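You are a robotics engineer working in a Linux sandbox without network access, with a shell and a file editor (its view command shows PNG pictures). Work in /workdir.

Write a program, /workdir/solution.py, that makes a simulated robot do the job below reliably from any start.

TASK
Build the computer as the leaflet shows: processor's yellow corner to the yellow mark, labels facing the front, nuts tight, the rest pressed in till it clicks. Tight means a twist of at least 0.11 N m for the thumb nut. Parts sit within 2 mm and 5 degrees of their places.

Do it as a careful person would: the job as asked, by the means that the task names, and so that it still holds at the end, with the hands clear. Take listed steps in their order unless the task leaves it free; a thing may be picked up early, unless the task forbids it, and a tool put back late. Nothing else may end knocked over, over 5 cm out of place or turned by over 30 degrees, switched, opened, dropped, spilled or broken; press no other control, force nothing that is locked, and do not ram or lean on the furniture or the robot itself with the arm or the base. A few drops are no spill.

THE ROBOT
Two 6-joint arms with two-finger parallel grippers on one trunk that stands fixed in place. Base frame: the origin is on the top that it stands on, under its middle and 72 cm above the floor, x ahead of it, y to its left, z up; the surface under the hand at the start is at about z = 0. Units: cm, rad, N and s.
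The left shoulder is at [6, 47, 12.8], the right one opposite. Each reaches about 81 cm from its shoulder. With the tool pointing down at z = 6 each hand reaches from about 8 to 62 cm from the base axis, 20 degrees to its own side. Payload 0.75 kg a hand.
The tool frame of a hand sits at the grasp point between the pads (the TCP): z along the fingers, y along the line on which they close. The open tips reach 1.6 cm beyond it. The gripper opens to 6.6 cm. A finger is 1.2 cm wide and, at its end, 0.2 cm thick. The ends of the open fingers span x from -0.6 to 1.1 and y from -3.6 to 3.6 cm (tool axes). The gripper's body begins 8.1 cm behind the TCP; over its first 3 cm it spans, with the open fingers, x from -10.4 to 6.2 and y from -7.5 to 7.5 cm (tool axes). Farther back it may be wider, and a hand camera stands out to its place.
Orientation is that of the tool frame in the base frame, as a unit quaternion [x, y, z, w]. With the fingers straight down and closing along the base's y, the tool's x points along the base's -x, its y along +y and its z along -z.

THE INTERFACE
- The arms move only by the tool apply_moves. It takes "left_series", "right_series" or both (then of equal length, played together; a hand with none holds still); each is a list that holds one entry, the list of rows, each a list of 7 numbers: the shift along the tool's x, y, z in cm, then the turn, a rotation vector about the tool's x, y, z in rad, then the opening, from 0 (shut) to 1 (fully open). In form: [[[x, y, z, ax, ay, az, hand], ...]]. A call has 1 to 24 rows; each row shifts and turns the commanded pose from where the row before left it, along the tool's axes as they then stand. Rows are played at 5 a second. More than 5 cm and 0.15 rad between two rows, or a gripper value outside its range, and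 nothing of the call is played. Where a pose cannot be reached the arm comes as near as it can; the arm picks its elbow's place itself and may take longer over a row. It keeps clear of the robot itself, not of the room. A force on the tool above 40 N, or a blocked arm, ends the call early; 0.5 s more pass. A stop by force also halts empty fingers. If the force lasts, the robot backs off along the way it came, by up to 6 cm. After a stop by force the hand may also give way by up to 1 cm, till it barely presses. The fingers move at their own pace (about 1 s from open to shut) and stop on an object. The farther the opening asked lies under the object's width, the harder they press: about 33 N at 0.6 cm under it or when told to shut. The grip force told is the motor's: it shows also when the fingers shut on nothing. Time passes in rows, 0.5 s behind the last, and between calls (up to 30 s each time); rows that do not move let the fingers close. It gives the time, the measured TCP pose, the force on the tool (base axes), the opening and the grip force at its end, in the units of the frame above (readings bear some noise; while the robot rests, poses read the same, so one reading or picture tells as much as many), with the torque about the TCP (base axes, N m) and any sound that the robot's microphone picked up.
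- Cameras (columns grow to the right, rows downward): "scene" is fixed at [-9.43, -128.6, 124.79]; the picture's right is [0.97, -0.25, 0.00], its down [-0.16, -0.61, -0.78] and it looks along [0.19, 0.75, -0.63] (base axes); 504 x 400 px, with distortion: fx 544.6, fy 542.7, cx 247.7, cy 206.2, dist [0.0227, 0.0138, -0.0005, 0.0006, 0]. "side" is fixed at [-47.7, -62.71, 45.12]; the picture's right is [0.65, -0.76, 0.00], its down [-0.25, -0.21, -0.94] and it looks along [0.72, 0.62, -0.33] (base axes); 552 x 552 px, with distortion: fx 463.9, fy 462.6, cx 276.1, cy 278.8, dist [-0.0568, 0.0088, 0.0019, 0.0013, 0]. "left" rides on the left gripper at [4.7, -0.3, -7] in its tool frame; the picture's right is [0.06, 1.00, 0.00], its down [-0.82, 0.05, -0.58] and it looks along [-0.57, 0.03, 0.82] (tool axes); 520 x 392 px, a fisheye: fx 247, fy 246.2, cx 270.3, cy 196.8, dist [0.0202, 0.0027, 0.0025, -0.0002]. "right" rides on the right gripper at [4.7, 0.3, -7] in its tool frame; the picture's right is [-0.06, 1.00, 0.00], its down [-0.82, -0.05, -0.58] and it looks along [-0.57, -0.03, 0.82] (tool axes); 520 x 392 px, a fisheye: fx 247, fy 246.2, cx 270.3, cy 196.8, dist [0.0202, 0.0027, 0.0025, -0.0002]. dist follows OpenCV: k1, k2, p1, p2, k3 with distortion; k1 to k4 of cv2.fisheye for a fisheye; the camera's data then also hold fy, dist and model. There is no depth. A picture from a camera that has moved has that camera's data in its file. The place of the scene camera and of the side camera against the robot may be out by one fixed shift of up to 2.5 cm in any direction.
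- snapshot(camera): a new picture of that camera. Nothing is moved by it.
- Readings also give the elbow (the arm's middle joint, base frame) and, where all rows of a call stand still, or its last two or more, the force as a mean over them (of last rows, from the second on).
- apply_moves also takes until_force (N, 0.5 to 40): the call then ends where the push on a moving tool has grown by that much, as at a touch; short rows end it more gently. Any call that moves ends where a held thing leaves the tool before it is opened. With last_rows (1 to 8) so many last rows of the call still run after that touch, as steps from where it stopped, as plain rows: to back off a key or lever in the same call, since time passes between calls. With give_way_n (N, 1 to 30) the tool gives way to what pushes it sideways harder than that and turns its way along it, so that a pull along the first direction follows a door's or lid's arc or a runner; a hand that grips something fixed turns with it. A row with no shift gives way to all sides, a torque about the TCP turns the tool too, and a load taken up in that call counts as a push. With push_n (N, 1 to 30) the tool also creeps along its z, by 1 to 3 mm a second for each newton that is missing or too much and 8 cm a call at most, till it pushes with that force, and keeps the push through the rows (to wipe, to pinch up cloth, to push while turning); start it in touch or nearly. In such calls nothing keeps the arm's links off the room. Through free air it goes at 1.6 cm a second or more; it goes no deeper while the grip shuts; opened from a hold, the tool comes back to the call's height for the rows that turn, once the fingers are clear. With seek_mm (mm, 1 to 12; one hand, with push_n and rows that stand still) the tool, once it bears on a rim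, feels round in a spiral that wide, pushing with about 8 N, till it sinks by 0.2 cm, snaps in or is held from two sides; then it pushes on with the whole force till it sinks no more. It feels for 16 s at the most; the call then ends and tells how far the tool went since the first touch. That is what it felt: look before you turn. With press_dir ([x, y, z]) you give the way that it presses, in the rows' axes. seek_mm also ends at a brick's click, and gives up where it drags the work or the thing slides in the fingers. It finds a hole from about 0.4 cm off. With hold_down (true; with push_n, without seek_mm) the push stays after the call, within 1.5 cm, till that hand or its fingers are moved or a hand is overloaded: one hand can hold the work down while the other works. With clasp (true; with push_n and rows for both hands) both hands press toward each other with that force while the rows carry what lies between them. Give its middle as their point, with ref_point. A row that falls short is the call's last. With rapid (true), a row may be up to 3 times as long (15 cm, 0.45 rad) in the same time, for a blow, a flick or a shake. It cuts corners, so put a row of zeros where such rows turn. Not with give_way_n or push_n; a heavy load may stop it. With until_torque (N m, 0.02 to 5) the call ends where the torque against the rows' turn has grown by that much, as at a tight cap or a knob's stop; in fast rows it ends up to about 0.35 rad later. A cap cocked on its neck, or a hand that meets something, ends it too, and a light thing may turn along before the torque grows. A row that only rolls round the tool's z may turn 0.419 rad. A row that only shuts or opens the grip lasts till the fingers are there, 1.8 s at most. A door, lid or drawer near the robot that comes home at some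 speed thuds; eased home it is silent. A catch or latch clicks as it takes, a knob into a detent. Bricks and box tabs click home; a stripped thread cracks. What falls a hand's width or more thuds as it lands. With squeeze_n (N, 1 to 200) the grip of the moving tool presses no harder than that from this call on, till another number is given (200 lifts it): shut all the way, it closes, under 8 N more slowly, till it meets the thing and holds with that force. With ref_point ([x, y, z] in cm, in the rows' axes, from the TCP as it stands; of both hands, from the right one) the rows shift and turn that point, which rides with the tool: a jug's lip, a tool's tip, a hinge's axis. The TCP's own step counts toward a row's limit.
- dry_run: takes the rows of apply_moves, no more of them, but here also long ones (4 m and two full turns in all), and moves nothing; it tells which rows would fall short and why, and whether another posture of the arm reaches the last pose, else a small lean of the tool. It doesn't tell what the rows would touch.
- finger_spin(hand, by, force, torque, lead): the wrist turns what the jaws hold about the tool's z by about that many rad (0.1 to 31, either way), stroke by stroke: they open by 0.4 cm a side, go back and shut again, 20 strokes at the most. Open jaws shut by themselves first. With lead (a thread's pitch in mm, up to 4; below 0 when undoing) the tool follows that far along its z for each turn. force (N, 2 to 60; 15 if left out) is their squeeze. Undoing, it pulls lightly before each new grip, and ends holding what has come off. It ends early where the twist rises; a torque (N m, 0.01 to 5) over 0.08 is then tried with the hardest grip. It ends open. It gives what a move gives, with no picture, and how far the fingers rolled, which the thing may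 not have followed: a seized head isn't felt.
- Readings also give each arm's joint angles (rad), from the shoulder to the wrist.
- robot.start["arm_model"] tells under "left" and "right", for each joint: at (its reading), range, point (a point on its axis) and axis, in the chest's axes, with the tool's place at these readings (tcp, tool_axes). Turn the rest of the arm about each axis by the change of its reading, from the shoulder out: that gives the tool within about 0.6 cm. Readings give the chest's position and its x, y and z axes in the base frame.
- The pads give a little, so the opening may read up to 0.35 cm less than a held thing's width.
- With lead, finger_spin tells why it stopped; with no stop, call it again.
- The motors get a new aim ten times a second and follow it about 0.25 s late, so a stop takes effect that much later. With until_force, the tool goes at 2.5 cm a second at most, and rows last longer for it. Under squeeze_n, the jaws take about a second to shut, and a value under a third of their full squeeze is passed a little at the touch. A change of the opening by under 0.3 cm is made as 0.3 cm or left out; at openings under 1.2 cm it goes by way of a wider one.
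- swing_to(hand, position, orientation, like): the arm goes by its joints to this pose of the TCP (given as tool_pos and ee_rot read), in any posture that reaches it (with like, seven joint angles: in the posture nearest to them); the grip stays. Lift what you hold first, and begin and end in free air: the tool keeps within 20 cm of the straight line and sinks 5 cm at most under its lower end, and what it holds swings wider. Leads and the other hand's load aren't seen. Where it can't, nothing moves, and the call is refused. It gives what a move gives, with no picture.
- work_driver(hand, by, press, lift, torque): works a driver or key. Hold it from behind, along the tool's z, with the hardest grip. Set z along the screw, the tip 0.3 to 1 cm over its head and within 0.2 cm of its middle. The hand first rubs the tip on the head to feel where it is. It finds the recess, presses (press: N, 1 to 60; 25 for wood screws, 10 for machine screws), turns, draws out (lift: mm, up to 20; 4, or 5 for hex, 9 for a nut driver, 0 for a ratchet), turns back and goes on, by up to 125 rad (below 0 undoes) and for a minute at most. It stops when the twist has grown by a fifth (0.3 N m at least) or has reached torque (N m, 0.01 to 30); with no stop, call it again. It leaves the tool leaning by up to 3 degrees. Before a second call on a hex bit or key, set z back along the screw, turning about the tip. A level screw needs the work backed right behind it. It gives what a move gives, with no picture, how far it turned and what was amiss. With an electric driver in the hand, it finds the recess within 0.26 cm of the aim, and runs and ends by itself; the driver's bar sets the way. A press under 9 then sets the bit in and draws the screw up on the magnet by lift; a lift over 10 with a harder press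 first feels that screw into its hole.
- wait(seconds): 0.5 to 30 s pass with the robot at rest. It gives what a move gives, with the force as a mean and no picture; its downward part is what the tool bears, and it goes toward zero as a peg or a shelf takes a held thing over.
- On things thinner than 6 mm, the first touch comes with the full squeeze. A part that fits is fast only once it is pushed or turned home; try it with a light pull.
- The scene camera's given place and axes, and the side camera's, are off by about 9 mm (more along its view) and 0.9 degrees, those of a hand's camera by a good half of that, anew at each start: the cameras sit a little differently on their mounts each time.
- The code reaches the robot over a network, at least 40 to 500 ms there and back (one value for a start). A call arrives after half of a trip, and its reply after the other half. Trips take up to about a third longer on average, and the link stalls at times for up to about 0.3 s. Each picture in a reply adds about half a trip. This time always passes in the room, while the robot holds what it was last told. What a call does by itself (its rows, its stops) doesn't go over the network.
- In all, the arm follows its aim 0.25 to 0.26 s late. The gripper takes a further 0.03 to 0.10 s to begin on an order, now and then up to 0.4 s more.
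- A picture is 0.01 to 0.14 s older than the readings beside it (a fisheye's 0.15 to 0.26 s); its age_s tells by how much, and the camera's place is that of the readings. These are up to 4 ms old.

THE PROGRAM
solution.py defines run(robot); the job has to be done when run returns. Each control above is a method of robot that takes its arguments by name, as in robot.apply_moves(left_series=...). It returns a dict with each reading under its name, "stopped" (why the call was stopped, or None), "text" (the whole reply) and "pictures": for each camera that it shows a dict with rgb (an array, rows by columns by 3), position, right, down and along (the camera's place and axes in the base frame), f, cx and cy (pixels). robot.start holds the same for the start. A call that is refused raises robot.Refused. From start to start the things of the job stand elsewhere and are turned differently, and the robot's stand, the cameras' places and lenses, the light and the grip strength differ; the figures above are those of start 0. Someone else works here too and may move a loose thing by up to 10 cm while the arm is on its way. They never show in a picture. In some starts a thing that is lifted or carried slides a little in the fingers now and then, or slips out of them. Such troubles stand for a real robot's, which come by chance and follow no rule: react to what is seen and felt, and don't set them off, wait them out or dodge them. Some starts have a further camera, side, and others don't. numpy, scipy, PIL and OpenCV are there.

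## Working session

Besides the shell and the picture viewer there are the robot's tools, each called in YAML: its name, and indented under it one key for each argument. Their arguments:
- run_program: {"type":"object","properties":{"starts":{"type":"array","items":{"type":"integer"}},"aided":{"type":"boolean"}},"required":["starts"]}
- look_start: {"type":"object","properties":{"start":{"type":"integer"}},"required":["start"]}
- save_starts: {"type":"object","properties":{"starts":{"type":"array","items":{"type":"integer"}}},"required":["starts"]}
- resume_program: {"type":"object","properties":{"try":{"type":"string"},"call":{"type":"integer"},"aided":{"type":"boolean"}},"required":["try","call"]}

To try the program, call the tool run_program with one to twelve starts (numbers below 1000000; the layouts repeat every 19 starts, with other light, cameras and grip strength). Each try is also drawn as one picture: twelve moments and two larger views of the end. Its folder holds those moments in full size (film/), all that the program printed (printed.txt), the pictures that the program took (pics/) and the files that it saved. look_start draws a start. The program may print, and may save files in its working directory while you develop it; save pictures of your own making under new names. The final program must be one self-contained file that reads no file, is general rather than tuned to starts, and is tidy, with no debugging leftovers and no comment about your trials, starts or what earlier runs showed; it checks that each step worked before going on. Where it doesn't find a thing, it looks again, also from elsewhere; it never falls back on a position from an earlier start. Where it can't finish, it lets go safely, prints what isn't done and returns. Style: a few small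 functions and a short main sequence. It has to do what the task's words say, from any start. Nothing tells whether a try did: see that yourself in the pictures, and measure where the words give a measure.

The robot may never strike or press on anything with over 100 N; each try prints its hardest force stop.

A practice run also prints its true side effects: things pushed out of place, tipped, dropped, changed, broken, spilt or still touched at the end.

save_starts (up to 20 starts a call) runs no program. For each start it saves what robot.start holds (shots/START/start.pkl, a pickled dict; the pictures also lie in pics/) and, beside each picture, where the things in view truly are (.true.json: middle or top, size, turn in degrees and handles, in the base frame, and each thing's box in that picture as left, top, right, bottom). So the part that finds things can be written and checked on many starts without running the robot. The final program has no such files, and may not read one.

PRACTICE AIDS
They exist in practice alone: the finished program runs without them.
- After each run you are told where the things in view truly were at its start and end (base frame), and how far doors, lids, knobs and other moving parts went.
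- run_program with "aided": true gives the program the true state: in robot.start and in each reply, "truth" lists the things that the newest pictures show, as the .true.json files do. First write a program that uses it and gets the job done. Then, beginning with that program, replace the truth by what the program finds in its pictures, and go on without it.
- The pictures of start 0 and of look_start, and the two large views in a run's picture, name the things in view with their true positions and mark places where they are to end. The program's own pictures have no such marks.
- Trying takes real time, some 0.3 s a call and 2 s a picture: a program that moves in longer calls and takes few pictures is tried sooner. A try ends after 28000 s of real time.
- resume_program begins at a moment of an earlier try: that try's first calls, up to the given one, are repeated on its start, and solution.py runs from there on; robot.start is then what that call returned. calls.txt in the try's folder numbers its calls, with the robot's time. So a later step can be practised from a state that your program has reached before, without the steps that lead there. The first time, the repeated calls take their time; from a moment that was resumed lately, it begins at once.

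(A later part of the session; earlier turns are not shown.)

View /workdir/tmp/m.png

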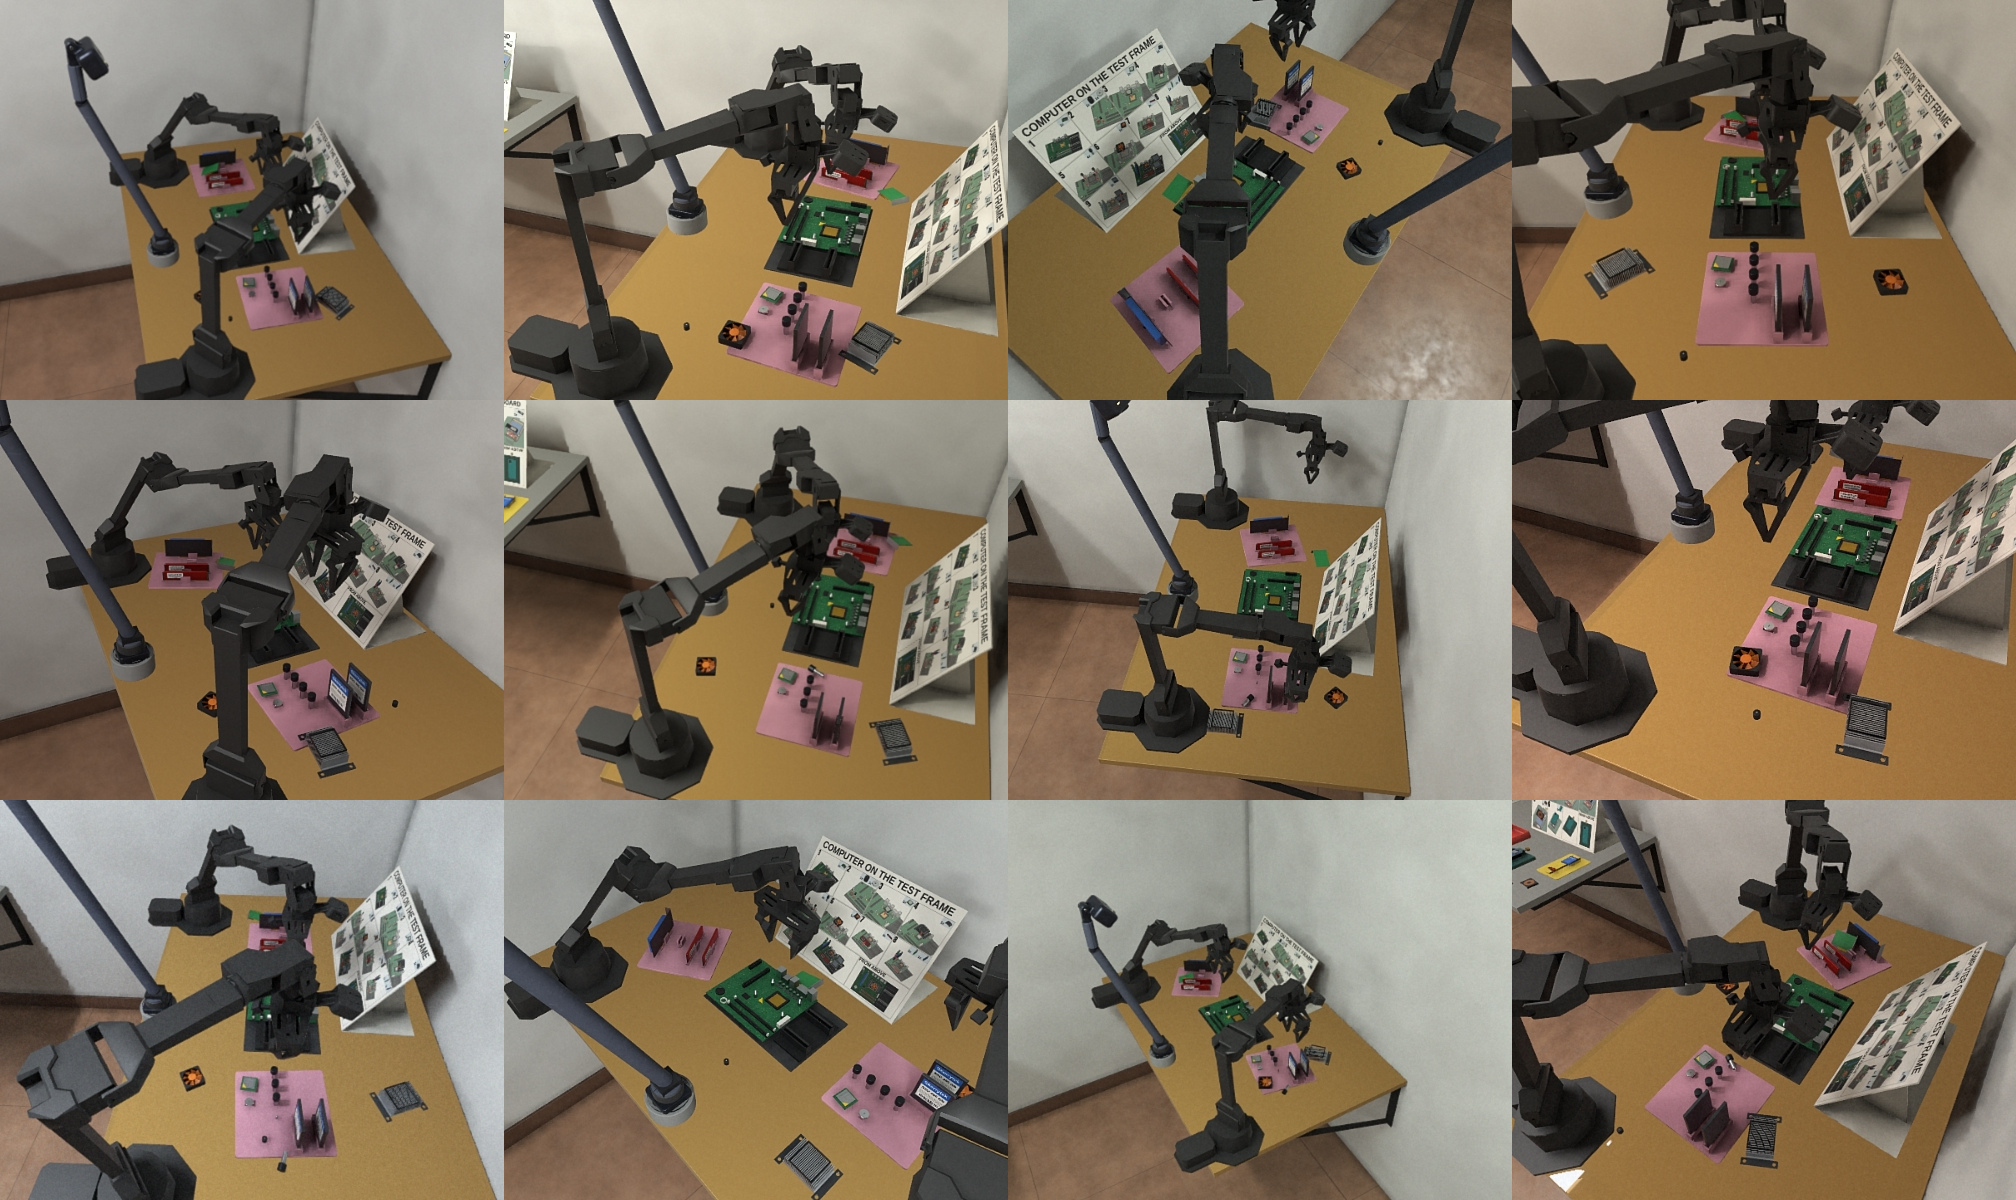

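View /workdir/tmp/l.png

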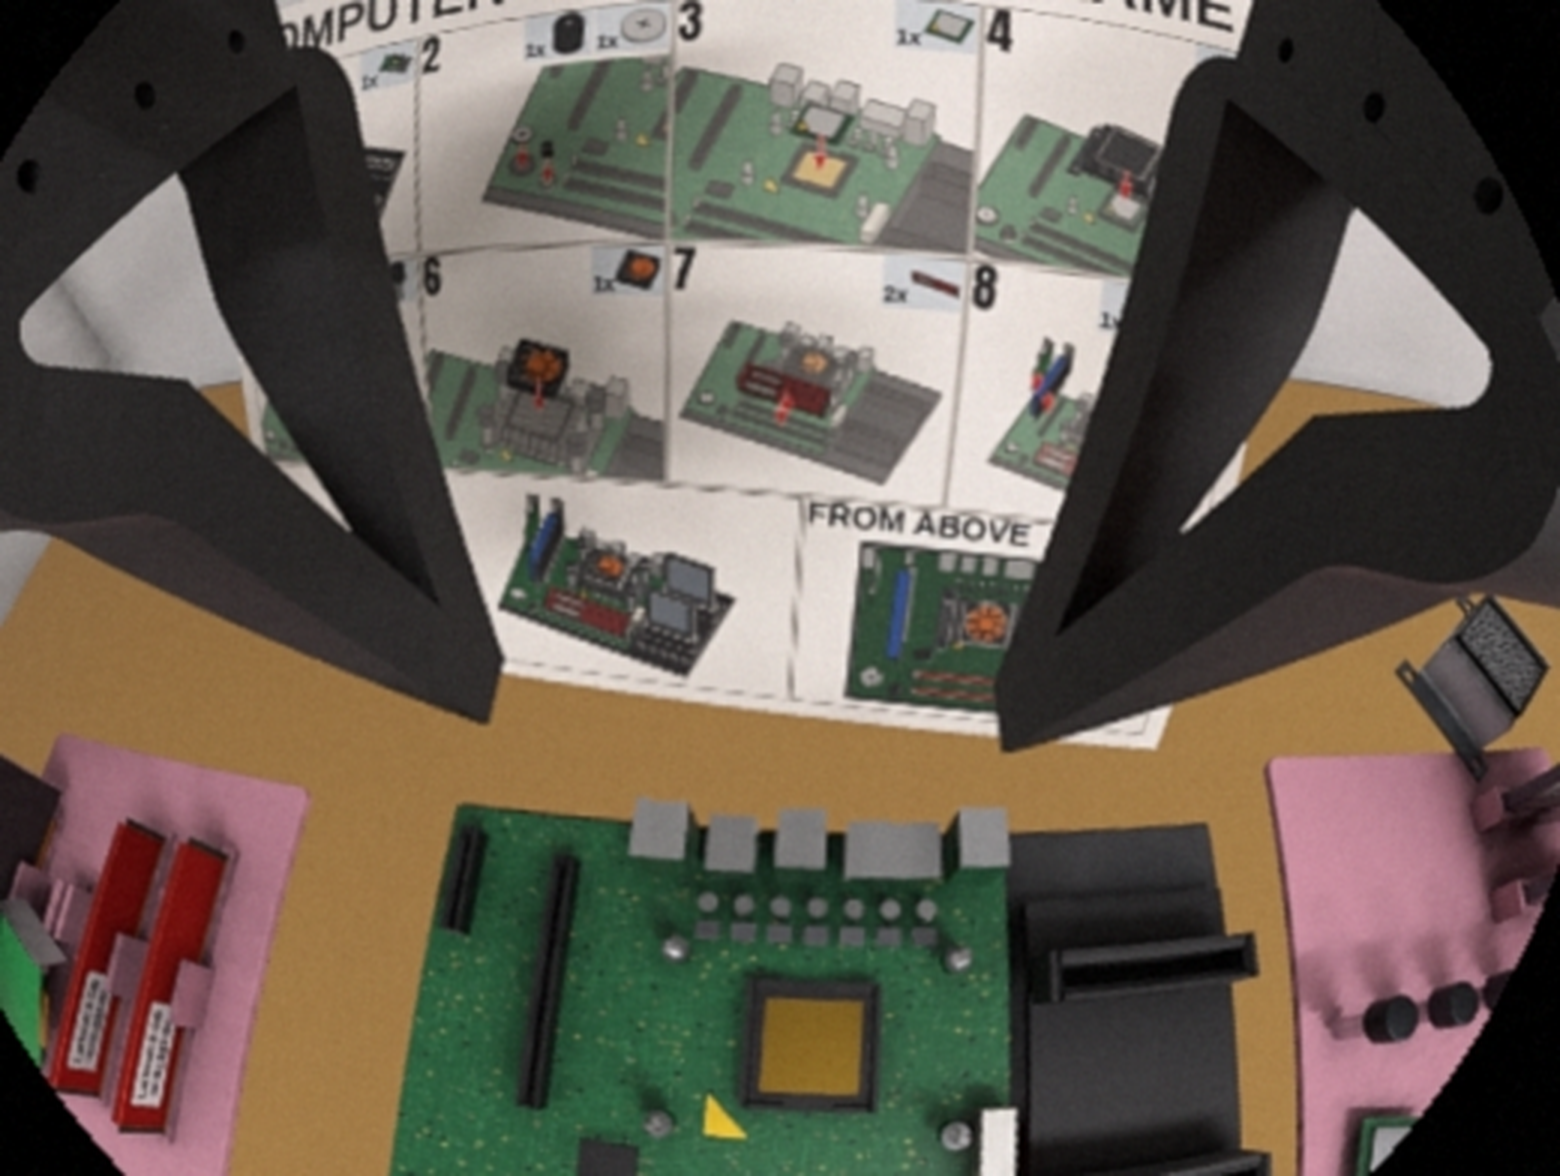

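```bash
cd /workdir; cat > summ.py <<'E'
import json,pickle,glob,numpy as np
def things(i):
    out={}
    for f in glob.glob(f'shots/{i}/pics/*.true.json'):
        for x in json.load(open(f))['things']: out[(x['name'],tuple(x['centre']))]=x
    return list(out.values())
if __name__=='__main__':
  for nm in ['mainboard frame','processor','coin cell','heat sink','cooling fan','beeper','network card','graphics card','thumb nut']:
    print('==',nm)
    for i in range(19):
        xs=[x for x in things(i) if x['name']==nm]
        if nm=='thumb nut': xs=[x for x in xs if x['tilt']>3]
        if xs: print(i,'; '.join(f"{x['centre']} y{x['yaw']:.0f} t{x['tilt']} z{x['foot_top_z']}" for x in xs))
  print(set(x['name'] for i in range(19) for x in things(i)))
  for i in range(19):
    print(i,[ (x['name'],x['centre'],x['size'],x['yaw']) for x in things(i) if 'holder' in x['name'] or 'leaf' in x['name']], list(pickle.load(open(f'shots/{i}/start.pkl','rb'))['pictures']))
E
python3 summ.py
```

```text
== mainboard frame
0 [28.8, 4.0, 2.5] y-90 t0 z[0.0, 5.0]
1 [33.8, 4.0, 2.5] y-90 t0 z[0.0, 5.0]
2 [33.8, 4.0, 2.5] y-90 t0 z[0.0, 5.0]
3 [33.8, 4.0, 2.5] y-90 t0 z[0.0, 5.0]
4 [33.8, 4.0, 2.5] y-90 t0 z[0.0, 5.0]
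5 [33.8, 4.0, 2.5] y-90 t0 z[0.0, 5.0]
7 [33.8, 4.0, 2.5] y-90 t0 z[0.0, 5.0]
8 [33.8, 4.0, 2.5] y-90 t0 z[0.0, 5.0]
9 [33.8, 4.0, 2.5] y-90 t0 z[0.0, 5.0]
12 [33.8, 4.0, 2.5] y-90 t0 z[0.0, 5.0]
13 [33.8, 4.0, 2.5] y-90 t0 z[0.0, 5.0]
14 [33.8, 4.0, 2.5] y-90 t0 z[0.0, 5.0]
15 [28.8, -1.0, 2.5] y-90 t0 z[0.0, 5.0]
16 [33.8, 4.0, 2.5] y-90 t0 z[0.0, 5.0]
17 [33.8, 4.0, 2.5] y-90 t0 z[0.0, 5.0]
18 [33.8, 4.0, 2.5] y-90 t0 z[0.0, 5.0]
== processor
0 [23.2, -18.5, 1.5] y-13 t0 z[1.3, 1.7]
1 [28.3, -19.8, 1.5] y-13 t0 z[1.3, 1.7]
2 [28.2, -21.1, 1.5] y-9 t0 z[1.3, 1.7]
3 [27.3, -19.5, 1.5] y-10 t0 z[1.3, 1.7]
4 [25.0, -20.4, 1.5] y-7 t0 z[1.3, 1.7]
5 [27.3, -19.5, 1.5] y-10 t0 z[1.3, 1.7]
6 [22.3, -24.5, 1.5] y-10 t0 z[1.3, 1.7]
7 [28.1, -18.5, 1.5] y-10 t0 z[1.3, 1.7]
8 [25.8, -21.4, 1.5] y-6 t0 z[1.3, 1.7]
9 [27.2, -24.0, 1.5] y-9 t0 z[1.3, 1.7]
10 [30.9, -19.4, 1.5] y-20 t0 z[1.3, 1.7]
11 [21.2, -18.5, 1.5] y-11 t0 z[1.3, 1.7]
12 [28.2, -18.7, 1.5] y-8 t0 z[1.3, 1.7]
13 [20.3, -19.3, 1.5] y-10 t0 z[1.3, 1.7]
14 [23.1, -21.8, 1.5] y-1 t0 z[1.3, 1.7]
15 [21.1, -24.5, 1.5] y-12 t0 z[1.3, 1.7]
16 [23.0, -18.1, 1.5] y-11 t0 z[1.3, 1.7]
17 [29.8, -18.5, 1.5] y-13 t0 z[1.3, 1.7]
18 [30.3, -18.3, 1.5] y-12 t0 z[1.3, 1.7]
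== coin cell
0 [22.9, -23.3, 1.5] y-93 t0 z[1.3, 1.6]
1 [27.9, -24.5, 1.5] y-93 t0 z[1.3, 1.6]
2 [28.2, -25.9, 1.5] y-89 t0 z[1.3, 1.6]
3 [27.2, -24.3, 1.5] y-90 t0 z[1.3, 1.6]
4 [25.2, -25.2, 1.5] y-87 t0 z[1.3, 1.6]
5 [27.2, -24.3, 1.5] y-90 t0 z[1.3, 1.6]
6 [22.2, -29.3, 1.5] y-90 t0 z[1.3, 1.6]
7 [28.0, -23.3, 1.5] y-90 t0 z[1.3, 1.6]
8 [26.0, -26.2, 1.5] y-86 t0 z[1.3, 1.6]
9 [27.2, -28.8, 1.5] y-89 t0 z[1.3, 1.6]
10 [29.9, -24.1, 1.5] y-100 t0 z[1.3, 1.6]
11 [21.0, -23.3, 1.5] y-91 t0 z[1.3, 1.6]
12 [28.3, -23.5, 1.5] y-88 t0 z[1.3, 1.6]
13 [20.2, -24.1, 1.5] y-90 t0 z[1.3, 1.6]
14 [23.8, -26.5, 1.5] y-81 t0 z[1.3, 1.6]
15 [20.9, -29.3, 1.5] y-92 t0 z[1.3, 1.6]
16 [22.8, -22.9, 1.5] y-91 t0 z[1.3, 1.6]
17 [29.4, -23.3, 1.5] y-93 t0 z[1.3, 1.6]
18 [30.0, -23.1, 1.5] y-92 t0 z[1.3, 1.6]
== heat sink
0 [45.1, -31.8, 1.8] y-60 t2 z[-0.1, 3.7]
1 [49.9, -27.0, 1.8] y70 t2 z[-0.1, 3.7]
2 [44.1, -20.7, 2.3] y-76 t0 z[0.6, 4.0]
3 [8.0, -21.2, 1.7] y41 t0 z[0.0, 3.4]
4 [28.4, -40.3, 1.8] y-95 t3 z[-0.2, 3.7]
5 [54.2, -30.0, 1.7] y116 t0 z[0.0, 3.4]
6 [20.5, -47.3, 1.7] y-179 t0 z[0.0, 3.4]
7 [48.9, -36.8, 1.8] y-82 t2 z[-0.1, 3.7]
8 [60.6, -23.6, 1.7] y21 t0 z[0.0, 3.4]
9 [11.2, -28.2, 1.7] y-90 t0 z[0.0, 3.4]
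10 [52.6, -29.0, 1.8] y-45 t2 z[-0.1, 3.7]
11 [43.5, -27.0, 1.8] y-63 t2 z[-0.1, 3.7]
12 [25.1, -43.2, 1.7] y26 t0 z[0.0, 3.4]
13 [34.0, -21.8, 2.3] y-87 t0 z[0.6, 4.0]
14 [53.3, -38.7, 1.7] y47 t0 z[0.0, 3.4]
15 [51.8, -32.7, 1.7] y179 t0 z[0.0, 3.4]
16 [15.2, -31.6, 1.8] y-13 t2 z[-0.1, 3.7]
17 [43.3, -21.8, 2.3] y-90 t0 z[0.6, 4.0]
18 [43.9, -21.4, 2.3] y-89 t0 z[0.6, 4.0]
== cooling fan
0 [9.3, -20.4, 0.8] y-150 t0 z[0.0, 1.5]
1 [24.6, -32.6, 1.4] y-4 t0 z[0.6, 2.1]
2 [14.3, -18.0, 0.8] y150 t0 z[0.0, 1.5]
3 [58.5, -23.3, 0.8] y94 t0 z[0.0, 1.5]
4 [12.4, -19.4, 0.8] y-57 t0 z[0.0, 1.5]
5 [6.8, -22.0, 0.8] y-74 t0 z[0.0, 1.5]
6 [51.1, -35.3, 0.8] y138 t0 z[0.0, 1.5]
7 [27.4, -32.3, 1.4] y-166 t0 z[0.6, 2.1]
8 [12.0, -20.3, 0.8] y-61 t0 z[0.0, 1.5]
9 [46.6, -39.1, 1.2] y-88 t11 z[0.0, 2.4]
10 [27.8, -31.7, 1.4] y151 t0 z[0.6, 2.1]
11 [10.3, 5.2, 0.8] y-104 t0 z[0.0, 1.5]
12 [9.2, -29.5, 0.8] y159 t0 z[0.0, 1.5]
13 [35.0, -45.5, 0.8] y108 t0 z[0.0, 1.5]
14 [25.5, -36.6, 1.4] y-22 t0 z[0.6, 2.1]
15 [39.0, -24.0, 1.4] y1 t0 z[0.6, 2.1]
16 [53.3, -32.8, 0.8] y180 t0 z[0.0, 1.5]
17 [38.3, -44.2, 0.8] y85 t0 z[0.0, 1.5]
18 [50.3, -42.7, 0.8] y-86 t0 z[0.0, 1.5]
== beeper
0 [14.6, -30.2, 0.6] y24 t0 z[0.0, 1.2]
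1 [14.5, -32.9, 0.6] y-143 t0 z[0.0, 1.2]
2 [11.7, -31.3, 0.6] y-145 t0 z[0.0, 1.2]
3 [22.6, -38.6, 0.6] y93 t0 z[0.0, 1.2]
4 [49.0, -34.6, 0.6] y21 t0 z[0.0, 1.2]
5 [17.1, 3.7, 0.6] y-113 t0 z[0.0, 1.2]
6 [41.8, -37.1, 0.6] y91 t91 z[-0.3, 1.4]
7 [32.9, -40.9, 0.6] y145 t0 z[0.0, 1.2]
8 [29.7, -34.7, 1.2] y-166 t0 z[0.6, 1.8]
9 [15.1, 0.1, 0.6] y-128 t0 z[0.0, 1.2]
10 [13.7, -27.8, 0.6] y64 t0 z[0.0, 1.2]
11 [17.3, -42.0, 0.6] y-127 t0 z[0.0, 1.2]
12 [52.1, -38.3, 0.6] y45 t0 z[0.0, 1.2]
13 [25.7, -40.8, 0.6] y-36 t0 z[0.0, 1.2]
14 [16.3, -2.4, 0.6] y178 t0 z[0.0, 1.2]
15 [5.5, -9.0, 0.6] y59 t0 z[0.0, 1.2]
16 [44.9, -28.7, 0.6] y168 t0 z[0.0, 1.2]
17 [19.1, -23.3, 0.6] y-117 t0 z[0.0, 1.2]
18 [17.1, -7.5, 0.6] y-48 t0 z[0.0, 1.2]
== network card
0 [24.3, 41.4, 1.7] y160 t90 z[-0.7, 4.1]
1 [47.6, 27.6, 0.6] y128 t90 z[-0.8, 1.9]
2 [47.1, 13.7, 0.4] y89 t90 z[-1.4, 2.1]
3 [26.8, 42.2, 1.0] y-51 t90 z[-0.8, 2.7]
4 [38.0, 36.5, 0.6] y26 t98 z[-1.4, 2.7]
5 [48.5, 41.7, 0.8] y44 t90 z[-1.3, 2.9]
6 [45.4, 24.2, 0.4] y-76 t90 z[-1.4, 2.1]
7 [21.9, 51.5, 0.4] y71 t90 z[-1.4, 2.1]
8 [25.7, 48.4, 0.4] y-4 t90 z[-1.4, 2.1]
9 [47.1, 5.5, 0.4] y88 t90 z[-1.4, 2.1]
10 [28.6, 42.2, 1.0] y158 t90 z[-0.8, 2.7]
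11 [30.8, 39.9, 2.9] y-94 t32 z[-0.2, 6.0]
12 [15.8, 19.3, 0.4] y160 t90 z[-1.4, 2.1]
13 [27.5, 45.8, 0.5] y147 t94 z[-1.4, 2.4]
14 [28.5, 40.5, 3.7] y-65 t2 z[0.6, 6.8]
15 [52.8, 23.7, 0.4] y-122 t90 z[-1.4, 2.1]
16 [38.8, 29.2, 1.0] y24 t107 z[-1.3, 3.4]
17 [34.5, 41.4, 2.3] y125 t51 z[-0.9, 5.5]
18 [18.3, 30.3, 0.9] y-135 t90 z[-1.1, 2.8]
== graphics card
0 [27.8, 45.5, 4.1] y-90 t2 z[0.5, 7.6]
1 [36.9, 44.7, 4.1] y-102 t2 z[0.5, 7.6]
2 [28.3, 43.7, 4.1] y-100 t2 z[0.5, 7.6]
3 [33.7, 44.9, 4.1] y-109 t2 z[0.5, 7.6]
4 [29.0, 44.9, 4.1] y-113 t2 z[0.5, 7.6]
5 [37.3, 44.0, 4.1] y-95 t2 z[0.5, 7.6]
6 [25.3, 37.1, 4.1] y-74 t2 z[0.5, 7.6]
7 [32.6, 39.7, 4.1] y-87 t2 z[0.5, 7.6]
8 [33.6, 41.2, 4.1] y-91 t2 z[0.5, 7.6]
9 [28.0, 43.7, 4.1] y-57 t2 z[0.5, 7.6]
10 [36.8, 44.7, 4.1] y-123 t2 z[0.5, 7.6]
11 [36.2, 42.0, 4.1] y-117 t2 z[0.5, 7.6]
12 [39.5, 45.7, 4.1] y-98 t2 z[0.5, 7.6]
13 [30.1, 40.2, 4.1] y-96 t2 z[0.5, 7.6]
14 [25.9, 44.7, 4.1] y-65 t2 z[0.5, 7.6]
15 [28.0, 40.8, 4.1] y-81 t2 z[0.5, 7.6]
16 [33.5, 43.8, 4.1] y-113 t2 z[0.5, 7.6]
17 [25.3, 43.0, 4.1] y-56 t2 z[0.5, 7.6]
18 [32.2, 41.8, 4.1] y-104 t2 z[0.5, 7.6]
== thumb nut
5 [33.9, -16.3, 1.5] y-114 t90 z[0.4, 2.5]
6 [26.3, -39.7, 1.5] y-125 t90 z[0.6, 2.4]
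8 [33.7, -39.0, 1.0] y-109 t94 z[0.0, 2.1]
10 [32.9, -38.1, 1.0] y-130 t93 z[0.0, 2.1]
11 [27.3, -15.7, 1.5] y-37 t90 z[0.6, 2.4]
12 [34.4, -15.2, 1.5] y58 t90 z[0.4, 2.5]
14 [28.7, -17.2, 1.5] y155 t90 z[0.6, 2.4]
15 [25.6, -41.8, 1.5] y-152 t90 z[0.6, 2.4]
16 [28.3, -30.7, 1.5] y-79 t90 z[0.6, 2.4]
17 [34.8, -15.2, 1.5] y28 t90 z[0.6, 2.4]; [34.4, -30.0, 1.5] y102 t90 z[0.6, 2.4]
18 [38.2, -41.1, 0.9] y64 t90 z[0.0, 1.8]
{'network card', 'cooling fan', 'mainboard frame', 'memory stick', 'parts holder', 'graphics card', 'coin cell', 'thumb nut', 'beeper', 'heat sink', 'disk drive', 'processor'}
0 [] ['scene', 'right', 'left', 'side']
1 [] ['scene', 'right', 'left', 'side']
2 [] ['scene', 'right', 'left', 'side']
3 [] ['scene', 'right', 'left', 'side']
4 [] ['scene', 'right', 'left', 'side']
5 [] ['scene', 'right', 'left', 'side']
6 [('parts holder', [29.8, -31.0, 1.3], [21.0, 21.5, 2.6], -90.0)] ['scene', 'right', 'left', 'side']
7 [] ['scene', 'right', 'left', 'side']
8 [] ['scene', 'right', 'left', 'side']
9 [] ['scene', 'right', 'left', 'side']
10 [('parts holder', [37.1, -27.2, 1.3], [21.0, 21.5, 2.6], -100.0)] ['scene', 'right', 'left', 'side']
11 [('parts holder', [28.5, -25.2, 1.3], [21.0, 21.5, 2.6], -91.0)] ['scene', 'right', 'left', 'side']
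12 [] ['scene', 'right', 'left', 'side']
13 [] ['scene', 'right', 'left', 'side']
14 [] ['scene', 'right', 'left', 'side']
15 [] ['scene', 'right', 'left', 'side']
16 [] ['scene', 'right', 'left', 'side']
17 [] ['scene', 'right', 'left', 'side']
18 [] ['scene', 'right', 'left', 'side']
```

look_start:
  start: 9

```text
t: 0.0
left_tool_pos: [34.99, 4.42, 21.56]
left_ee_rot: [0.003, 1.0, 0.007, -0.004]
left_contact_force: [0.7, -0.6, 0.2]
left_wrist_torque: [0.08, 0.04, 0.03]
left_grip_width: 6.61
left_grip_force: 0.1
left_joint angles: [0.972, 0.661, 0.0, 0.613, 0.002, 1.883, 0.967]
left_elbow: [19.01, 27.89, 32.78]
right_tool_pos: [35.58, -37.35, 28.93]
right_ee_rot: [-0.001, 1.0, -0.003, -0.006]
right_contact_force: [-0.2, -0.5, -1.0]
right_wrist_torque: [0.04, -0.05, 0.0]
right_grip_width: 6.61
right_grip_force: 0.1
right_joint angles: [0.316, -0.134, 0.0, 1.518, -0.002, 1.772, 0.312]
right_elbow: [7.79, -46.42, 43.3]
chest position: [0.0, -0.01, 12.79]
chest axes: [[1.0, -0.0002, 0.0], [0.0002, 1.0, 0.0], [0.0, 0.0, 1.0]]
pictures: runs/002_start9/pics/000_scene.png, runs/002_start9/pics/000_right.png, runs/002_start9/pics/000_left.png, runs/002_start9/pics/000_side.png
```

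View /workdir/runs/002_start9/pics/000_scene.png

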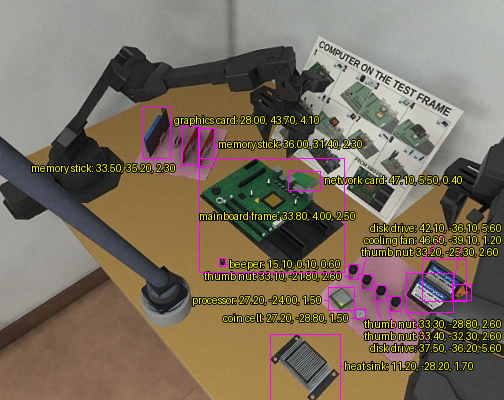

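```bash
cd /workdir; ls -R runs; python3 -c "
from PIL import Image
ims=[Image.open(f'shots/{i}/pics/000_side.png').convert('RGB') for i in range(19)]
print([im.size for im in ims])
W,H=552,552
m=Image.new('RGB',(W*4,H*3))
for i,im in enumerate(ims[:12]): m.paste(im,((i%4)*W,(i//4)*H))
m.save('tmp/m.png')
ims=[Image.open(f'shots/{i}/pics/000_scene.png').convert('RGB') for i in range(12,19)]
W,H=504,400
m=Image.new('RGB',(W*4,H*2))
for i,im in enumerate(ims): m.paste(im,((i%4)*W,(i//4)*H))
m.save('tmp/m2.png')
"; python3 -c "
import pickle
for i in range(19):
    s=pickle.load(open(f'shots/{i}/start.pkl','rb'))
    p=s['pictures']
    print(i,s['left_tool_pos'],s['right_tool_pos'],p['scene']['position'],p['scene']['f'],p['side']['position'],p['left']['f'],p['left']['cx'],p['left']['cy'],p['left']['dist'],p['right']['f'],p['left']['rgb'].shape)
"
```

```text
runs:
002_start9

runs/002_start9:
pics

runs/002_start9/pics:
000_left.json
000_left.png
000_right.json
000_right.png
000_scene.json
000_scene.png
000_side.json
000_side.png
[(552, 552), (552, 552), (552, 552), (552, 552), (552, 552), (552, 552), (552, 552), (552, 552), (552, 552), (552, 552), (552, 552), (552, 552), (552, 552), (552, 552), (552, 552), (552, 552), (552, 552), (552, 552), (552, 552)]
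0 [34.84, 5.55, 21.6] [33.56, -24.87, 26.02] [  -9.43 -128.6   124.79] 544.6 [-47.7  -62.71  45.12] 247.0 270.3 196.8 [ 0.0202  0.0027  0.0025 -0.0002] 247.0 (392, 520, 3)
1 [35.06, 3.93, 21.6] [33.54, -24.9, 27.95] [  53.23 -101.36   80.76] 544.6 [  3.44   6.67 106.36] 247.0 270.3 196.8 [ 0.0202  0.0027  0.0025 -0.0002] 247.0 (392, 520, 3)
2 [34.76, 5.64, 21.59] [40.57, -26.91, 21.76] [-5.45 51.1  89.5 ] 405.7 [ 57.   -72.68  44.25] 247.0 270.3 196.8 [ 0.0202  0.0027  0.0025 -0.0002] 247.0 (392, 520, 3)
3 [34.84, 4.98, 21.58] [36.4, -20.24, 21.75] [ 33.4  -74.23  59.8 ] 410.6 [ 12.6   33.42 100.44] 247.0 270.3 196.8 [ 0.0202  0.0027  0.0025 -0.0002] 247.0 (392, 520, 3)
4 [34.87, 5.33, 21.59] [31.56, -27.46, 33.28] [ -16.26 -100.06   86.15] 544.6 [ 30.59 -84.32  51.46] 247.0 270.3 196.8 [ 0.0202  0.0027  0.0025 -0.0002] 247.0 (392, 520, 3)
5 [28.81, 1.93, 21.62] [28.68, -20.64, 30.07] [ 42.7  -95.28 106.52] 521.9 [ -34.96 -111.35   58.84] 247.0 270.3 196.8 [ 0.0202  0.0027  0.0025 -0.0002] 247.0 (392, 520, 3)
6 [39.5, 46.97, 20.34] [39.53, -47.07, 20.33] [  36.63 -124.65  132.02] 544.6 [ -47.74 -136.43   85.94] 247.0 270.3 196.8 [ 0.0202  0.0027  0.0025 -0.0002] 247.0 (392, 520, 3)
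7 [35.06, 3.65, 21.55] [30.82, -28.25, 28.49] [ 48.69 -77.75  65.44] 468.1 [  3.    34.93 109.51] 247.0 270.3 196.8 [ 0.0202  0.0027  0.0025 -0.0002] 247.0 (392, 520, 3)
8 [34.85, 5.15, 21.62] [32.53, -26.18, 24.98] [ 27.25 -67.06  81.6 ] 373.3 [-46.32 -68.97  97.68] 247.0 270.3 196.8 [ 0.0202  0.0027  0.0025 -0.0002] 247.0 (392, 520, 3)
9 [34.99, 4.42, 21.56] [35.58, -37.35, 28.93] [-18.36 -44.23  84.67] 430.5 [  57.1  -117.58   51.01] 247.0 270.3 196.8 [ 0.0202  0.0027  0.0025 -0.0002] 247.0 (392, 520, 3)
10 [28.49, 4.62, 26.84] [37.0, -34.64, 24.32] [ -40.64 -149.24  154.4 ] 544.6 [  3.61 -79.15  46.51] 247.0 270.3 196.8 [ 0.0202  0.0027  0.0025 -0.0002] 247.0 (392, 520, 3)
11 [33.36, 11.32, 24.17] [36.93, -19.28, 21.72] [ 59.   -52.71  78.54] 367.9 [ -4.21 -83.38  42.62] 247.0 270.3 196.8 [ 0.0202  0.0027  0.0025 -0.0002] 247.0 (392, 520, 3)
12 [28.54, 4.11, 26.64] [31.17, -27.89, 30.69] [ 40.41 -86.59 114.3 ] 477.3 [ -18.1  -123.59   42.98] 247.0 270.3 196.8 [ 0.0202  0.0027  0.0025 -0.0002] 247.0 (392, 520, 3)
13 [28.84, -0.45, 21.55] [35.92, -35.07, 26.14] [-33.48 -59.24  64.95] 515.8 [ 21.96 -93.56  32.14] 247.0 270.3 196.8 [ 0.0202  0.0027  0.0025 -0.0002] 247.0 (392, 520, 3)
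14 [28.74, 2.17, 21.57] [36.08, -36.93, 30.1] [ -11.68 -104.1    90.58] 544.6 [-15.2   33.61 141.23] 247.0 270.3 196.8 [ 0.0202  0.0027  0.0025 -0.0002] 247.0 (392, 520, 3)
15 [35.0, 4.13, 21.59] [30.37, -28.77, 28.73] [-7.13  0.22 62.17] 235.0 [ 44.64 -86.41  41.71] 247.0 270.3 196.8 [ 0.0202  0.0027  0.0025 -0.0002] 247.0 (392, 520, 3)
16 [28.32, 5.46, 26.58] [43.13, -39.47, 24.24] [-30.   -47.69  70.49] 476.0 [ 27.01 -87.56  33.55] 247.0 270.3 196.8 [ 0.0202  0.0027  0.0025 -0.0002] 247.0 (392, 520, 3)
17 [34.62, 6.38, 21.57] [33.5, -24.96, 28.09] [-5.07 48.36 95.02] 330.0 [-78.46 -69.7   52.01] 247.0 270.3 196.8 [ 0.0202  0.0027  0.0025 -0.0002] 247.0 (392, 520, 3)
18 [35.1, 3.87, 21.54] [37.93, -33.29, 21.83] [-12.4  -66.41 122.25] 544.6 [ -32.71 -145.2    82.13] 247.0 270.3 196.8 [ 0.0202  0.0027  0.0025 -0.0002] 247.0 (392, 520, 3)
```

View /workdir/tmp/m.png

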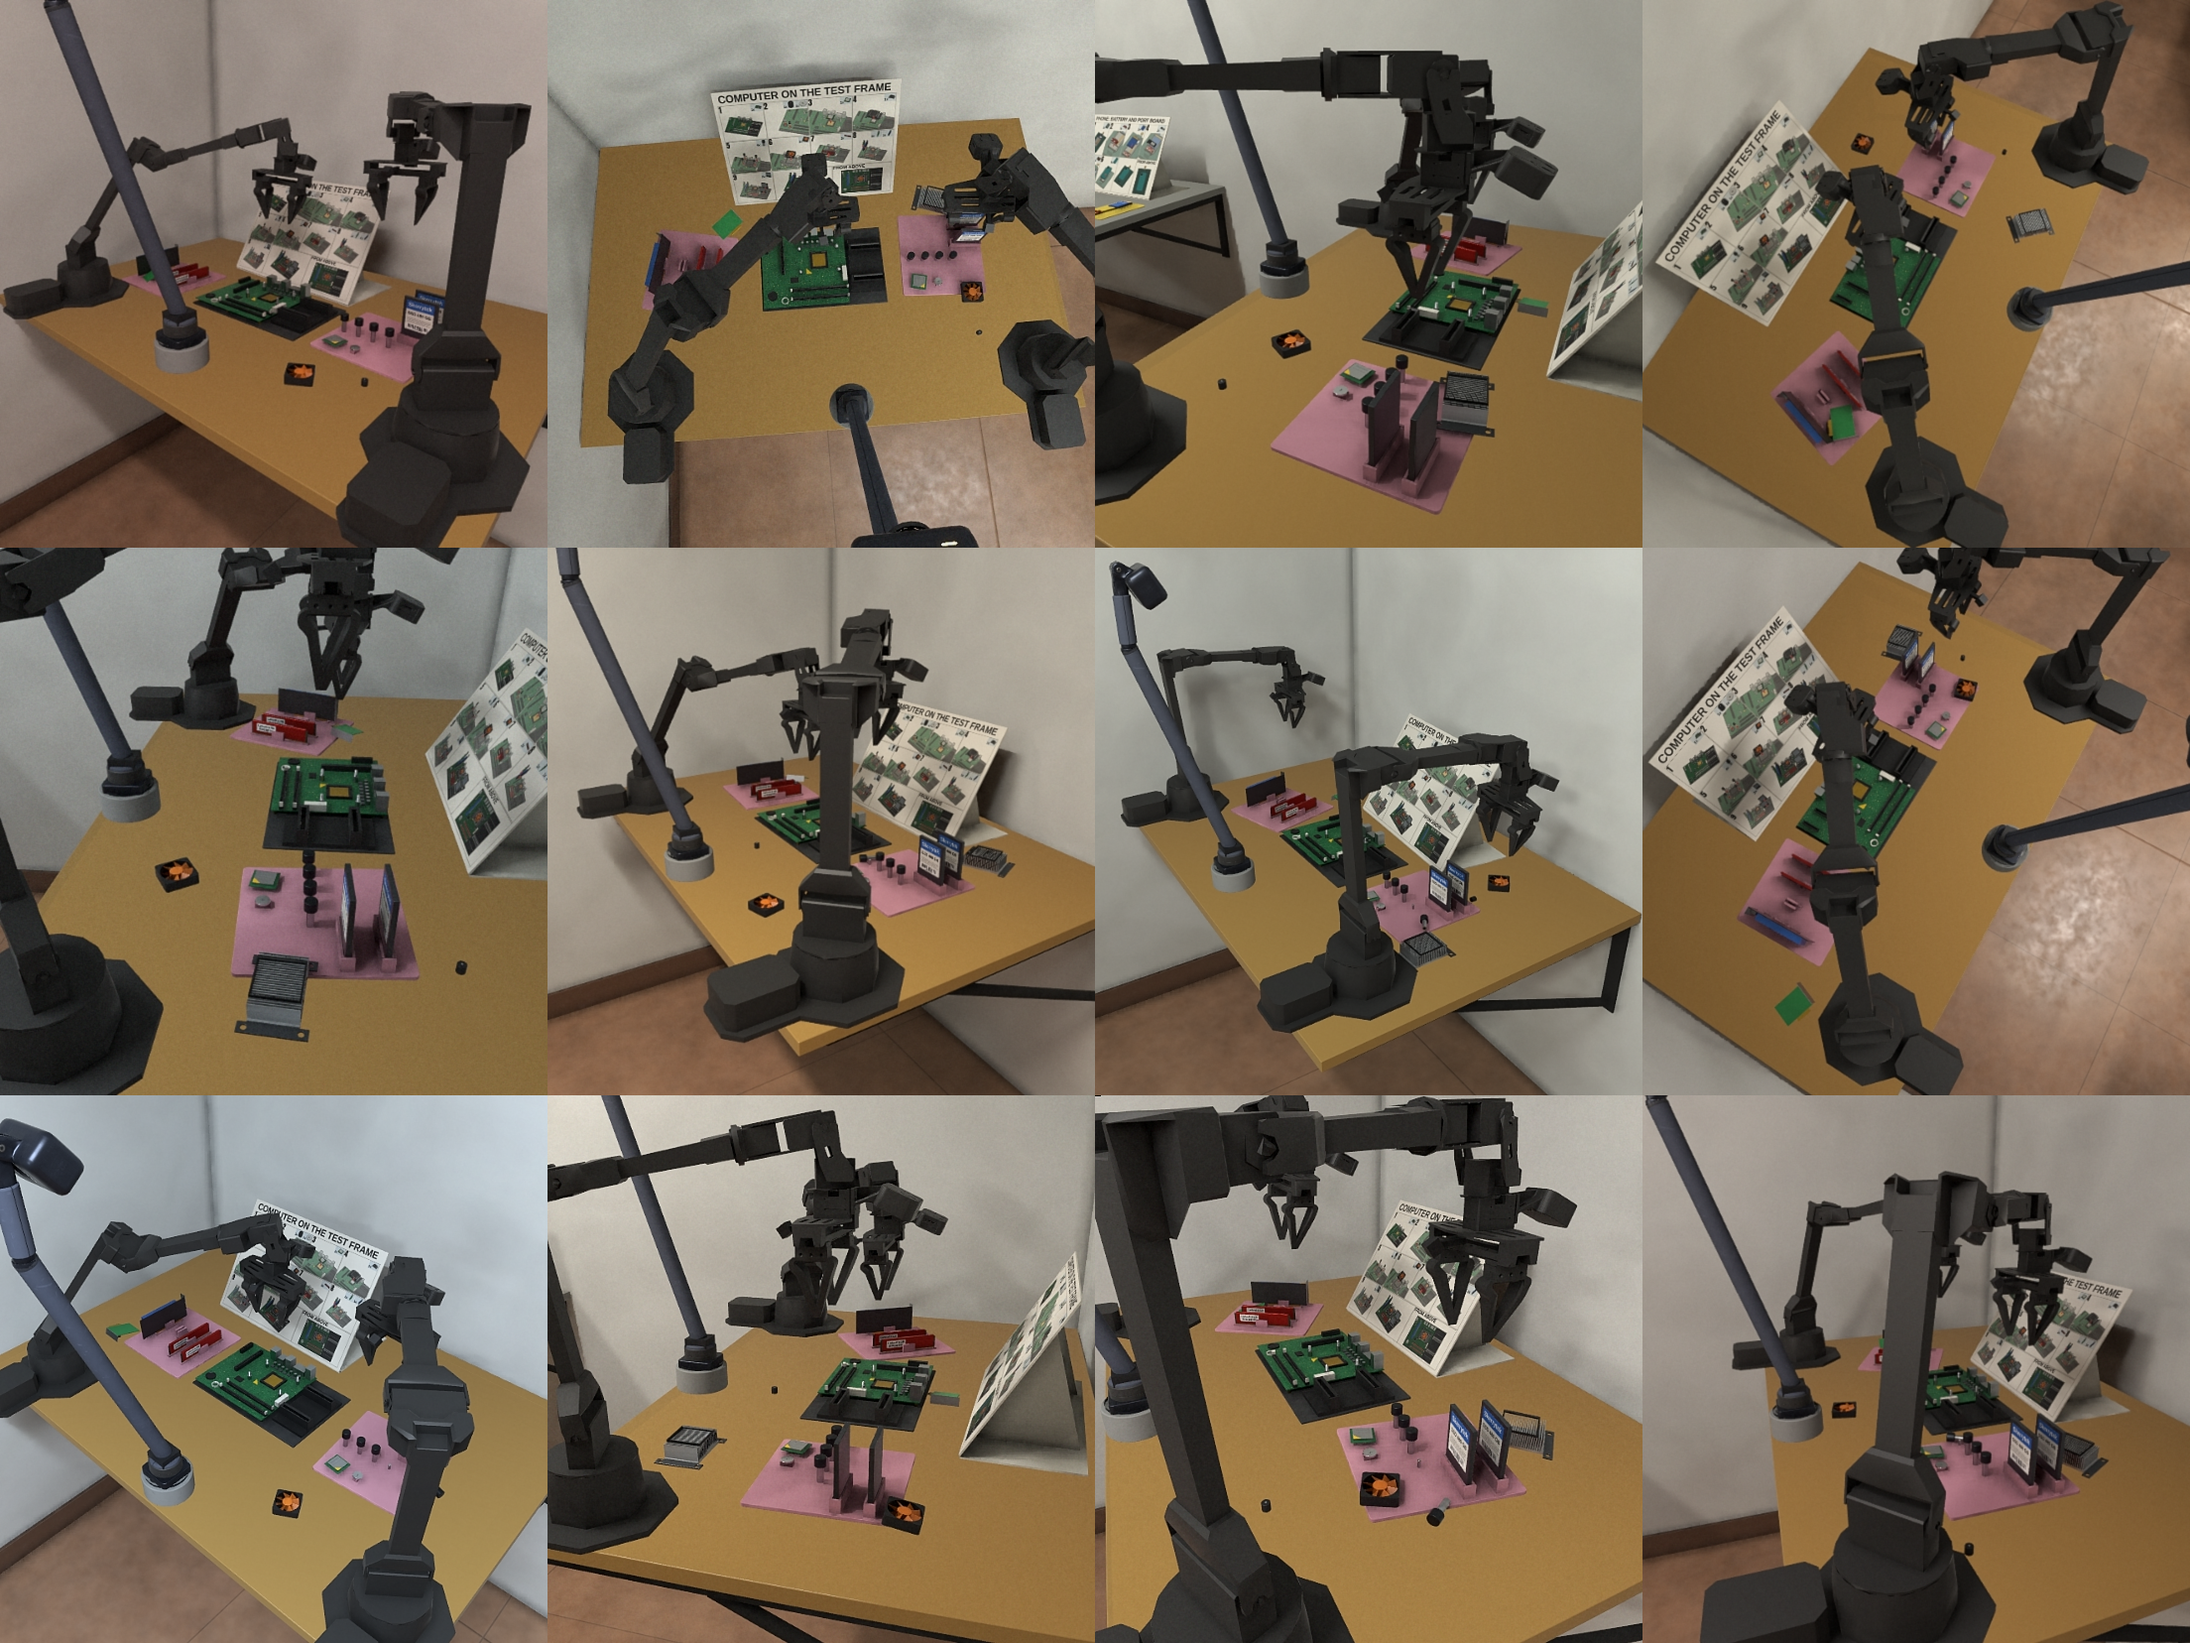

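View /workdir/tmp/m2.png

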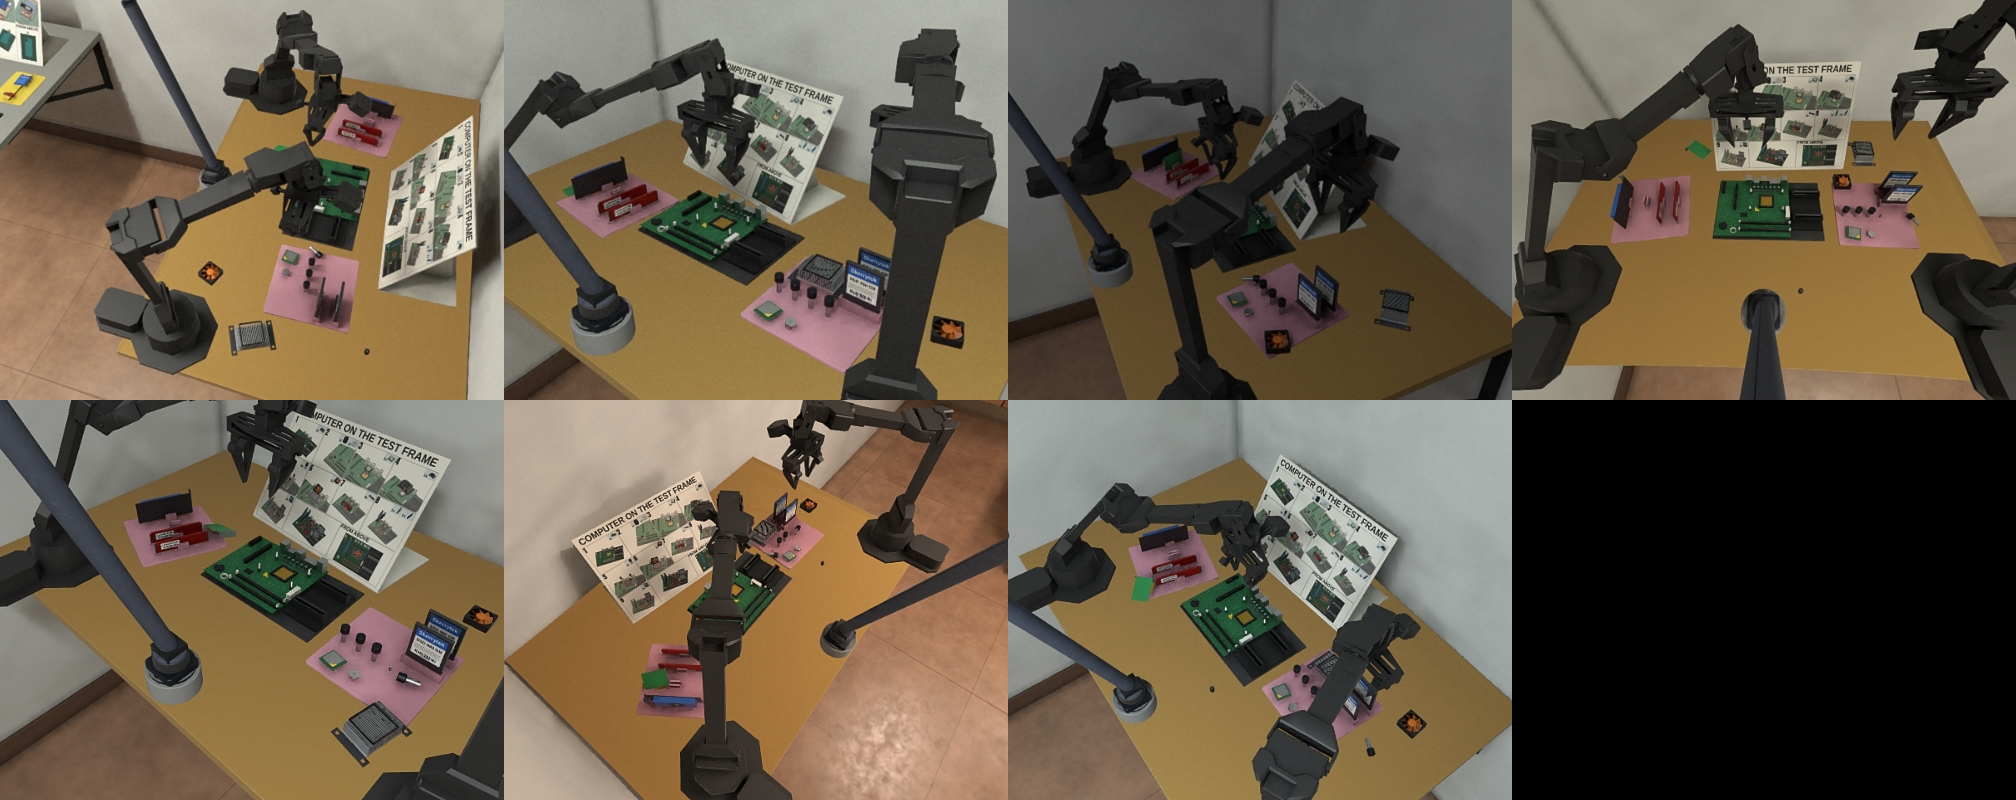

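```bash
cd /workdir; cat > solution.py <<'E'
import numpy as np, time, pickle, os
from scipy.spatial.transform import Rotation as Rot
def down(yaw=0.0,pitch=0.0):
    return (Rot.from_euler('z',yaw,degrees=True)*Rot.from_euler('y',pitch,degrees=True)*Rot.from_quat([0,1,0,0])).as_matrix()
class Arm:
    def __init__(s,robot,side):
        s.r=robot;s.side=side;s.last=robot.start
        s.p=np.array(robot.start[side+'_tool_pos']);s.R=Rot.from_quat(robot.start[side+'_ee_rot']).as_matrix();s.g=1.0
    def go(s,p,R,step=3.0):
        p=np.array(p,float)
        rv=Rot.from_matrix(s.R.T@R).as_rotvec()
        n=max(1,int(np.ceil(max(np.linalg.norm(p-s.p)/step,np.linalg.norm(rv)/0.14))))
        rows=[];d=(p-s.p)/n
        for i in range(n):
            rows.append(list(s.R.T@d)+list(rv/n)+[s.g]); s.R=s.R@Rot.from_rotvec(rv/n).as_matrix()
        s.p=p
        for i in range(0,n,24):
            t=time.time()
            s.last=s.r.apply_moves(**{s.side+'_series':[[[float(x) for x in r] for r in rows[i:i+24]]]})
            print('move',round(time.time()-t,2),'cmd',p,'got',s.last[s.side+'_tool_pos'],s.last[s.side+'_ee_rot'],s.last[s.side+'_contact_force'],s.last['stopped'],list(s.last.get('pictures',{})),s.last['t'])
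    def snap(s):
        t=time.time()
        r=s.r.snapshot(camera=s.side)
        print('snap',round(time.time()-t,2),list(r['pictures']),r.get('t'))
        return r
def run(robot):
    print(os.getcwd(),os.cpu_count(),[m for m in dir(robot) if not m.startswith('_')])
    L=Arm(robot,'left');Rr=Arm(robot,'right')
    L.go([34,5,25],down(0,0)); print(L.last['text']); r=L.snap(); print(r['text']); print(r.keys())
    for y in (16,4,-6):
        for x,z in ((45,26),(42,19),(39,13)):
            L.go([x,y,z],down(0,-25)); L.snap()
    L.go([30,4,20],down(0,0)); L.snap()
    L.go([26,4,15],down(0,20)); L.snap()
    L.go([28,38,20],down(0,20)); L.snap()
    Rr.go([30,-25,20],down(0,20)); Rr.snap()
E
```

```text
(no output)
```

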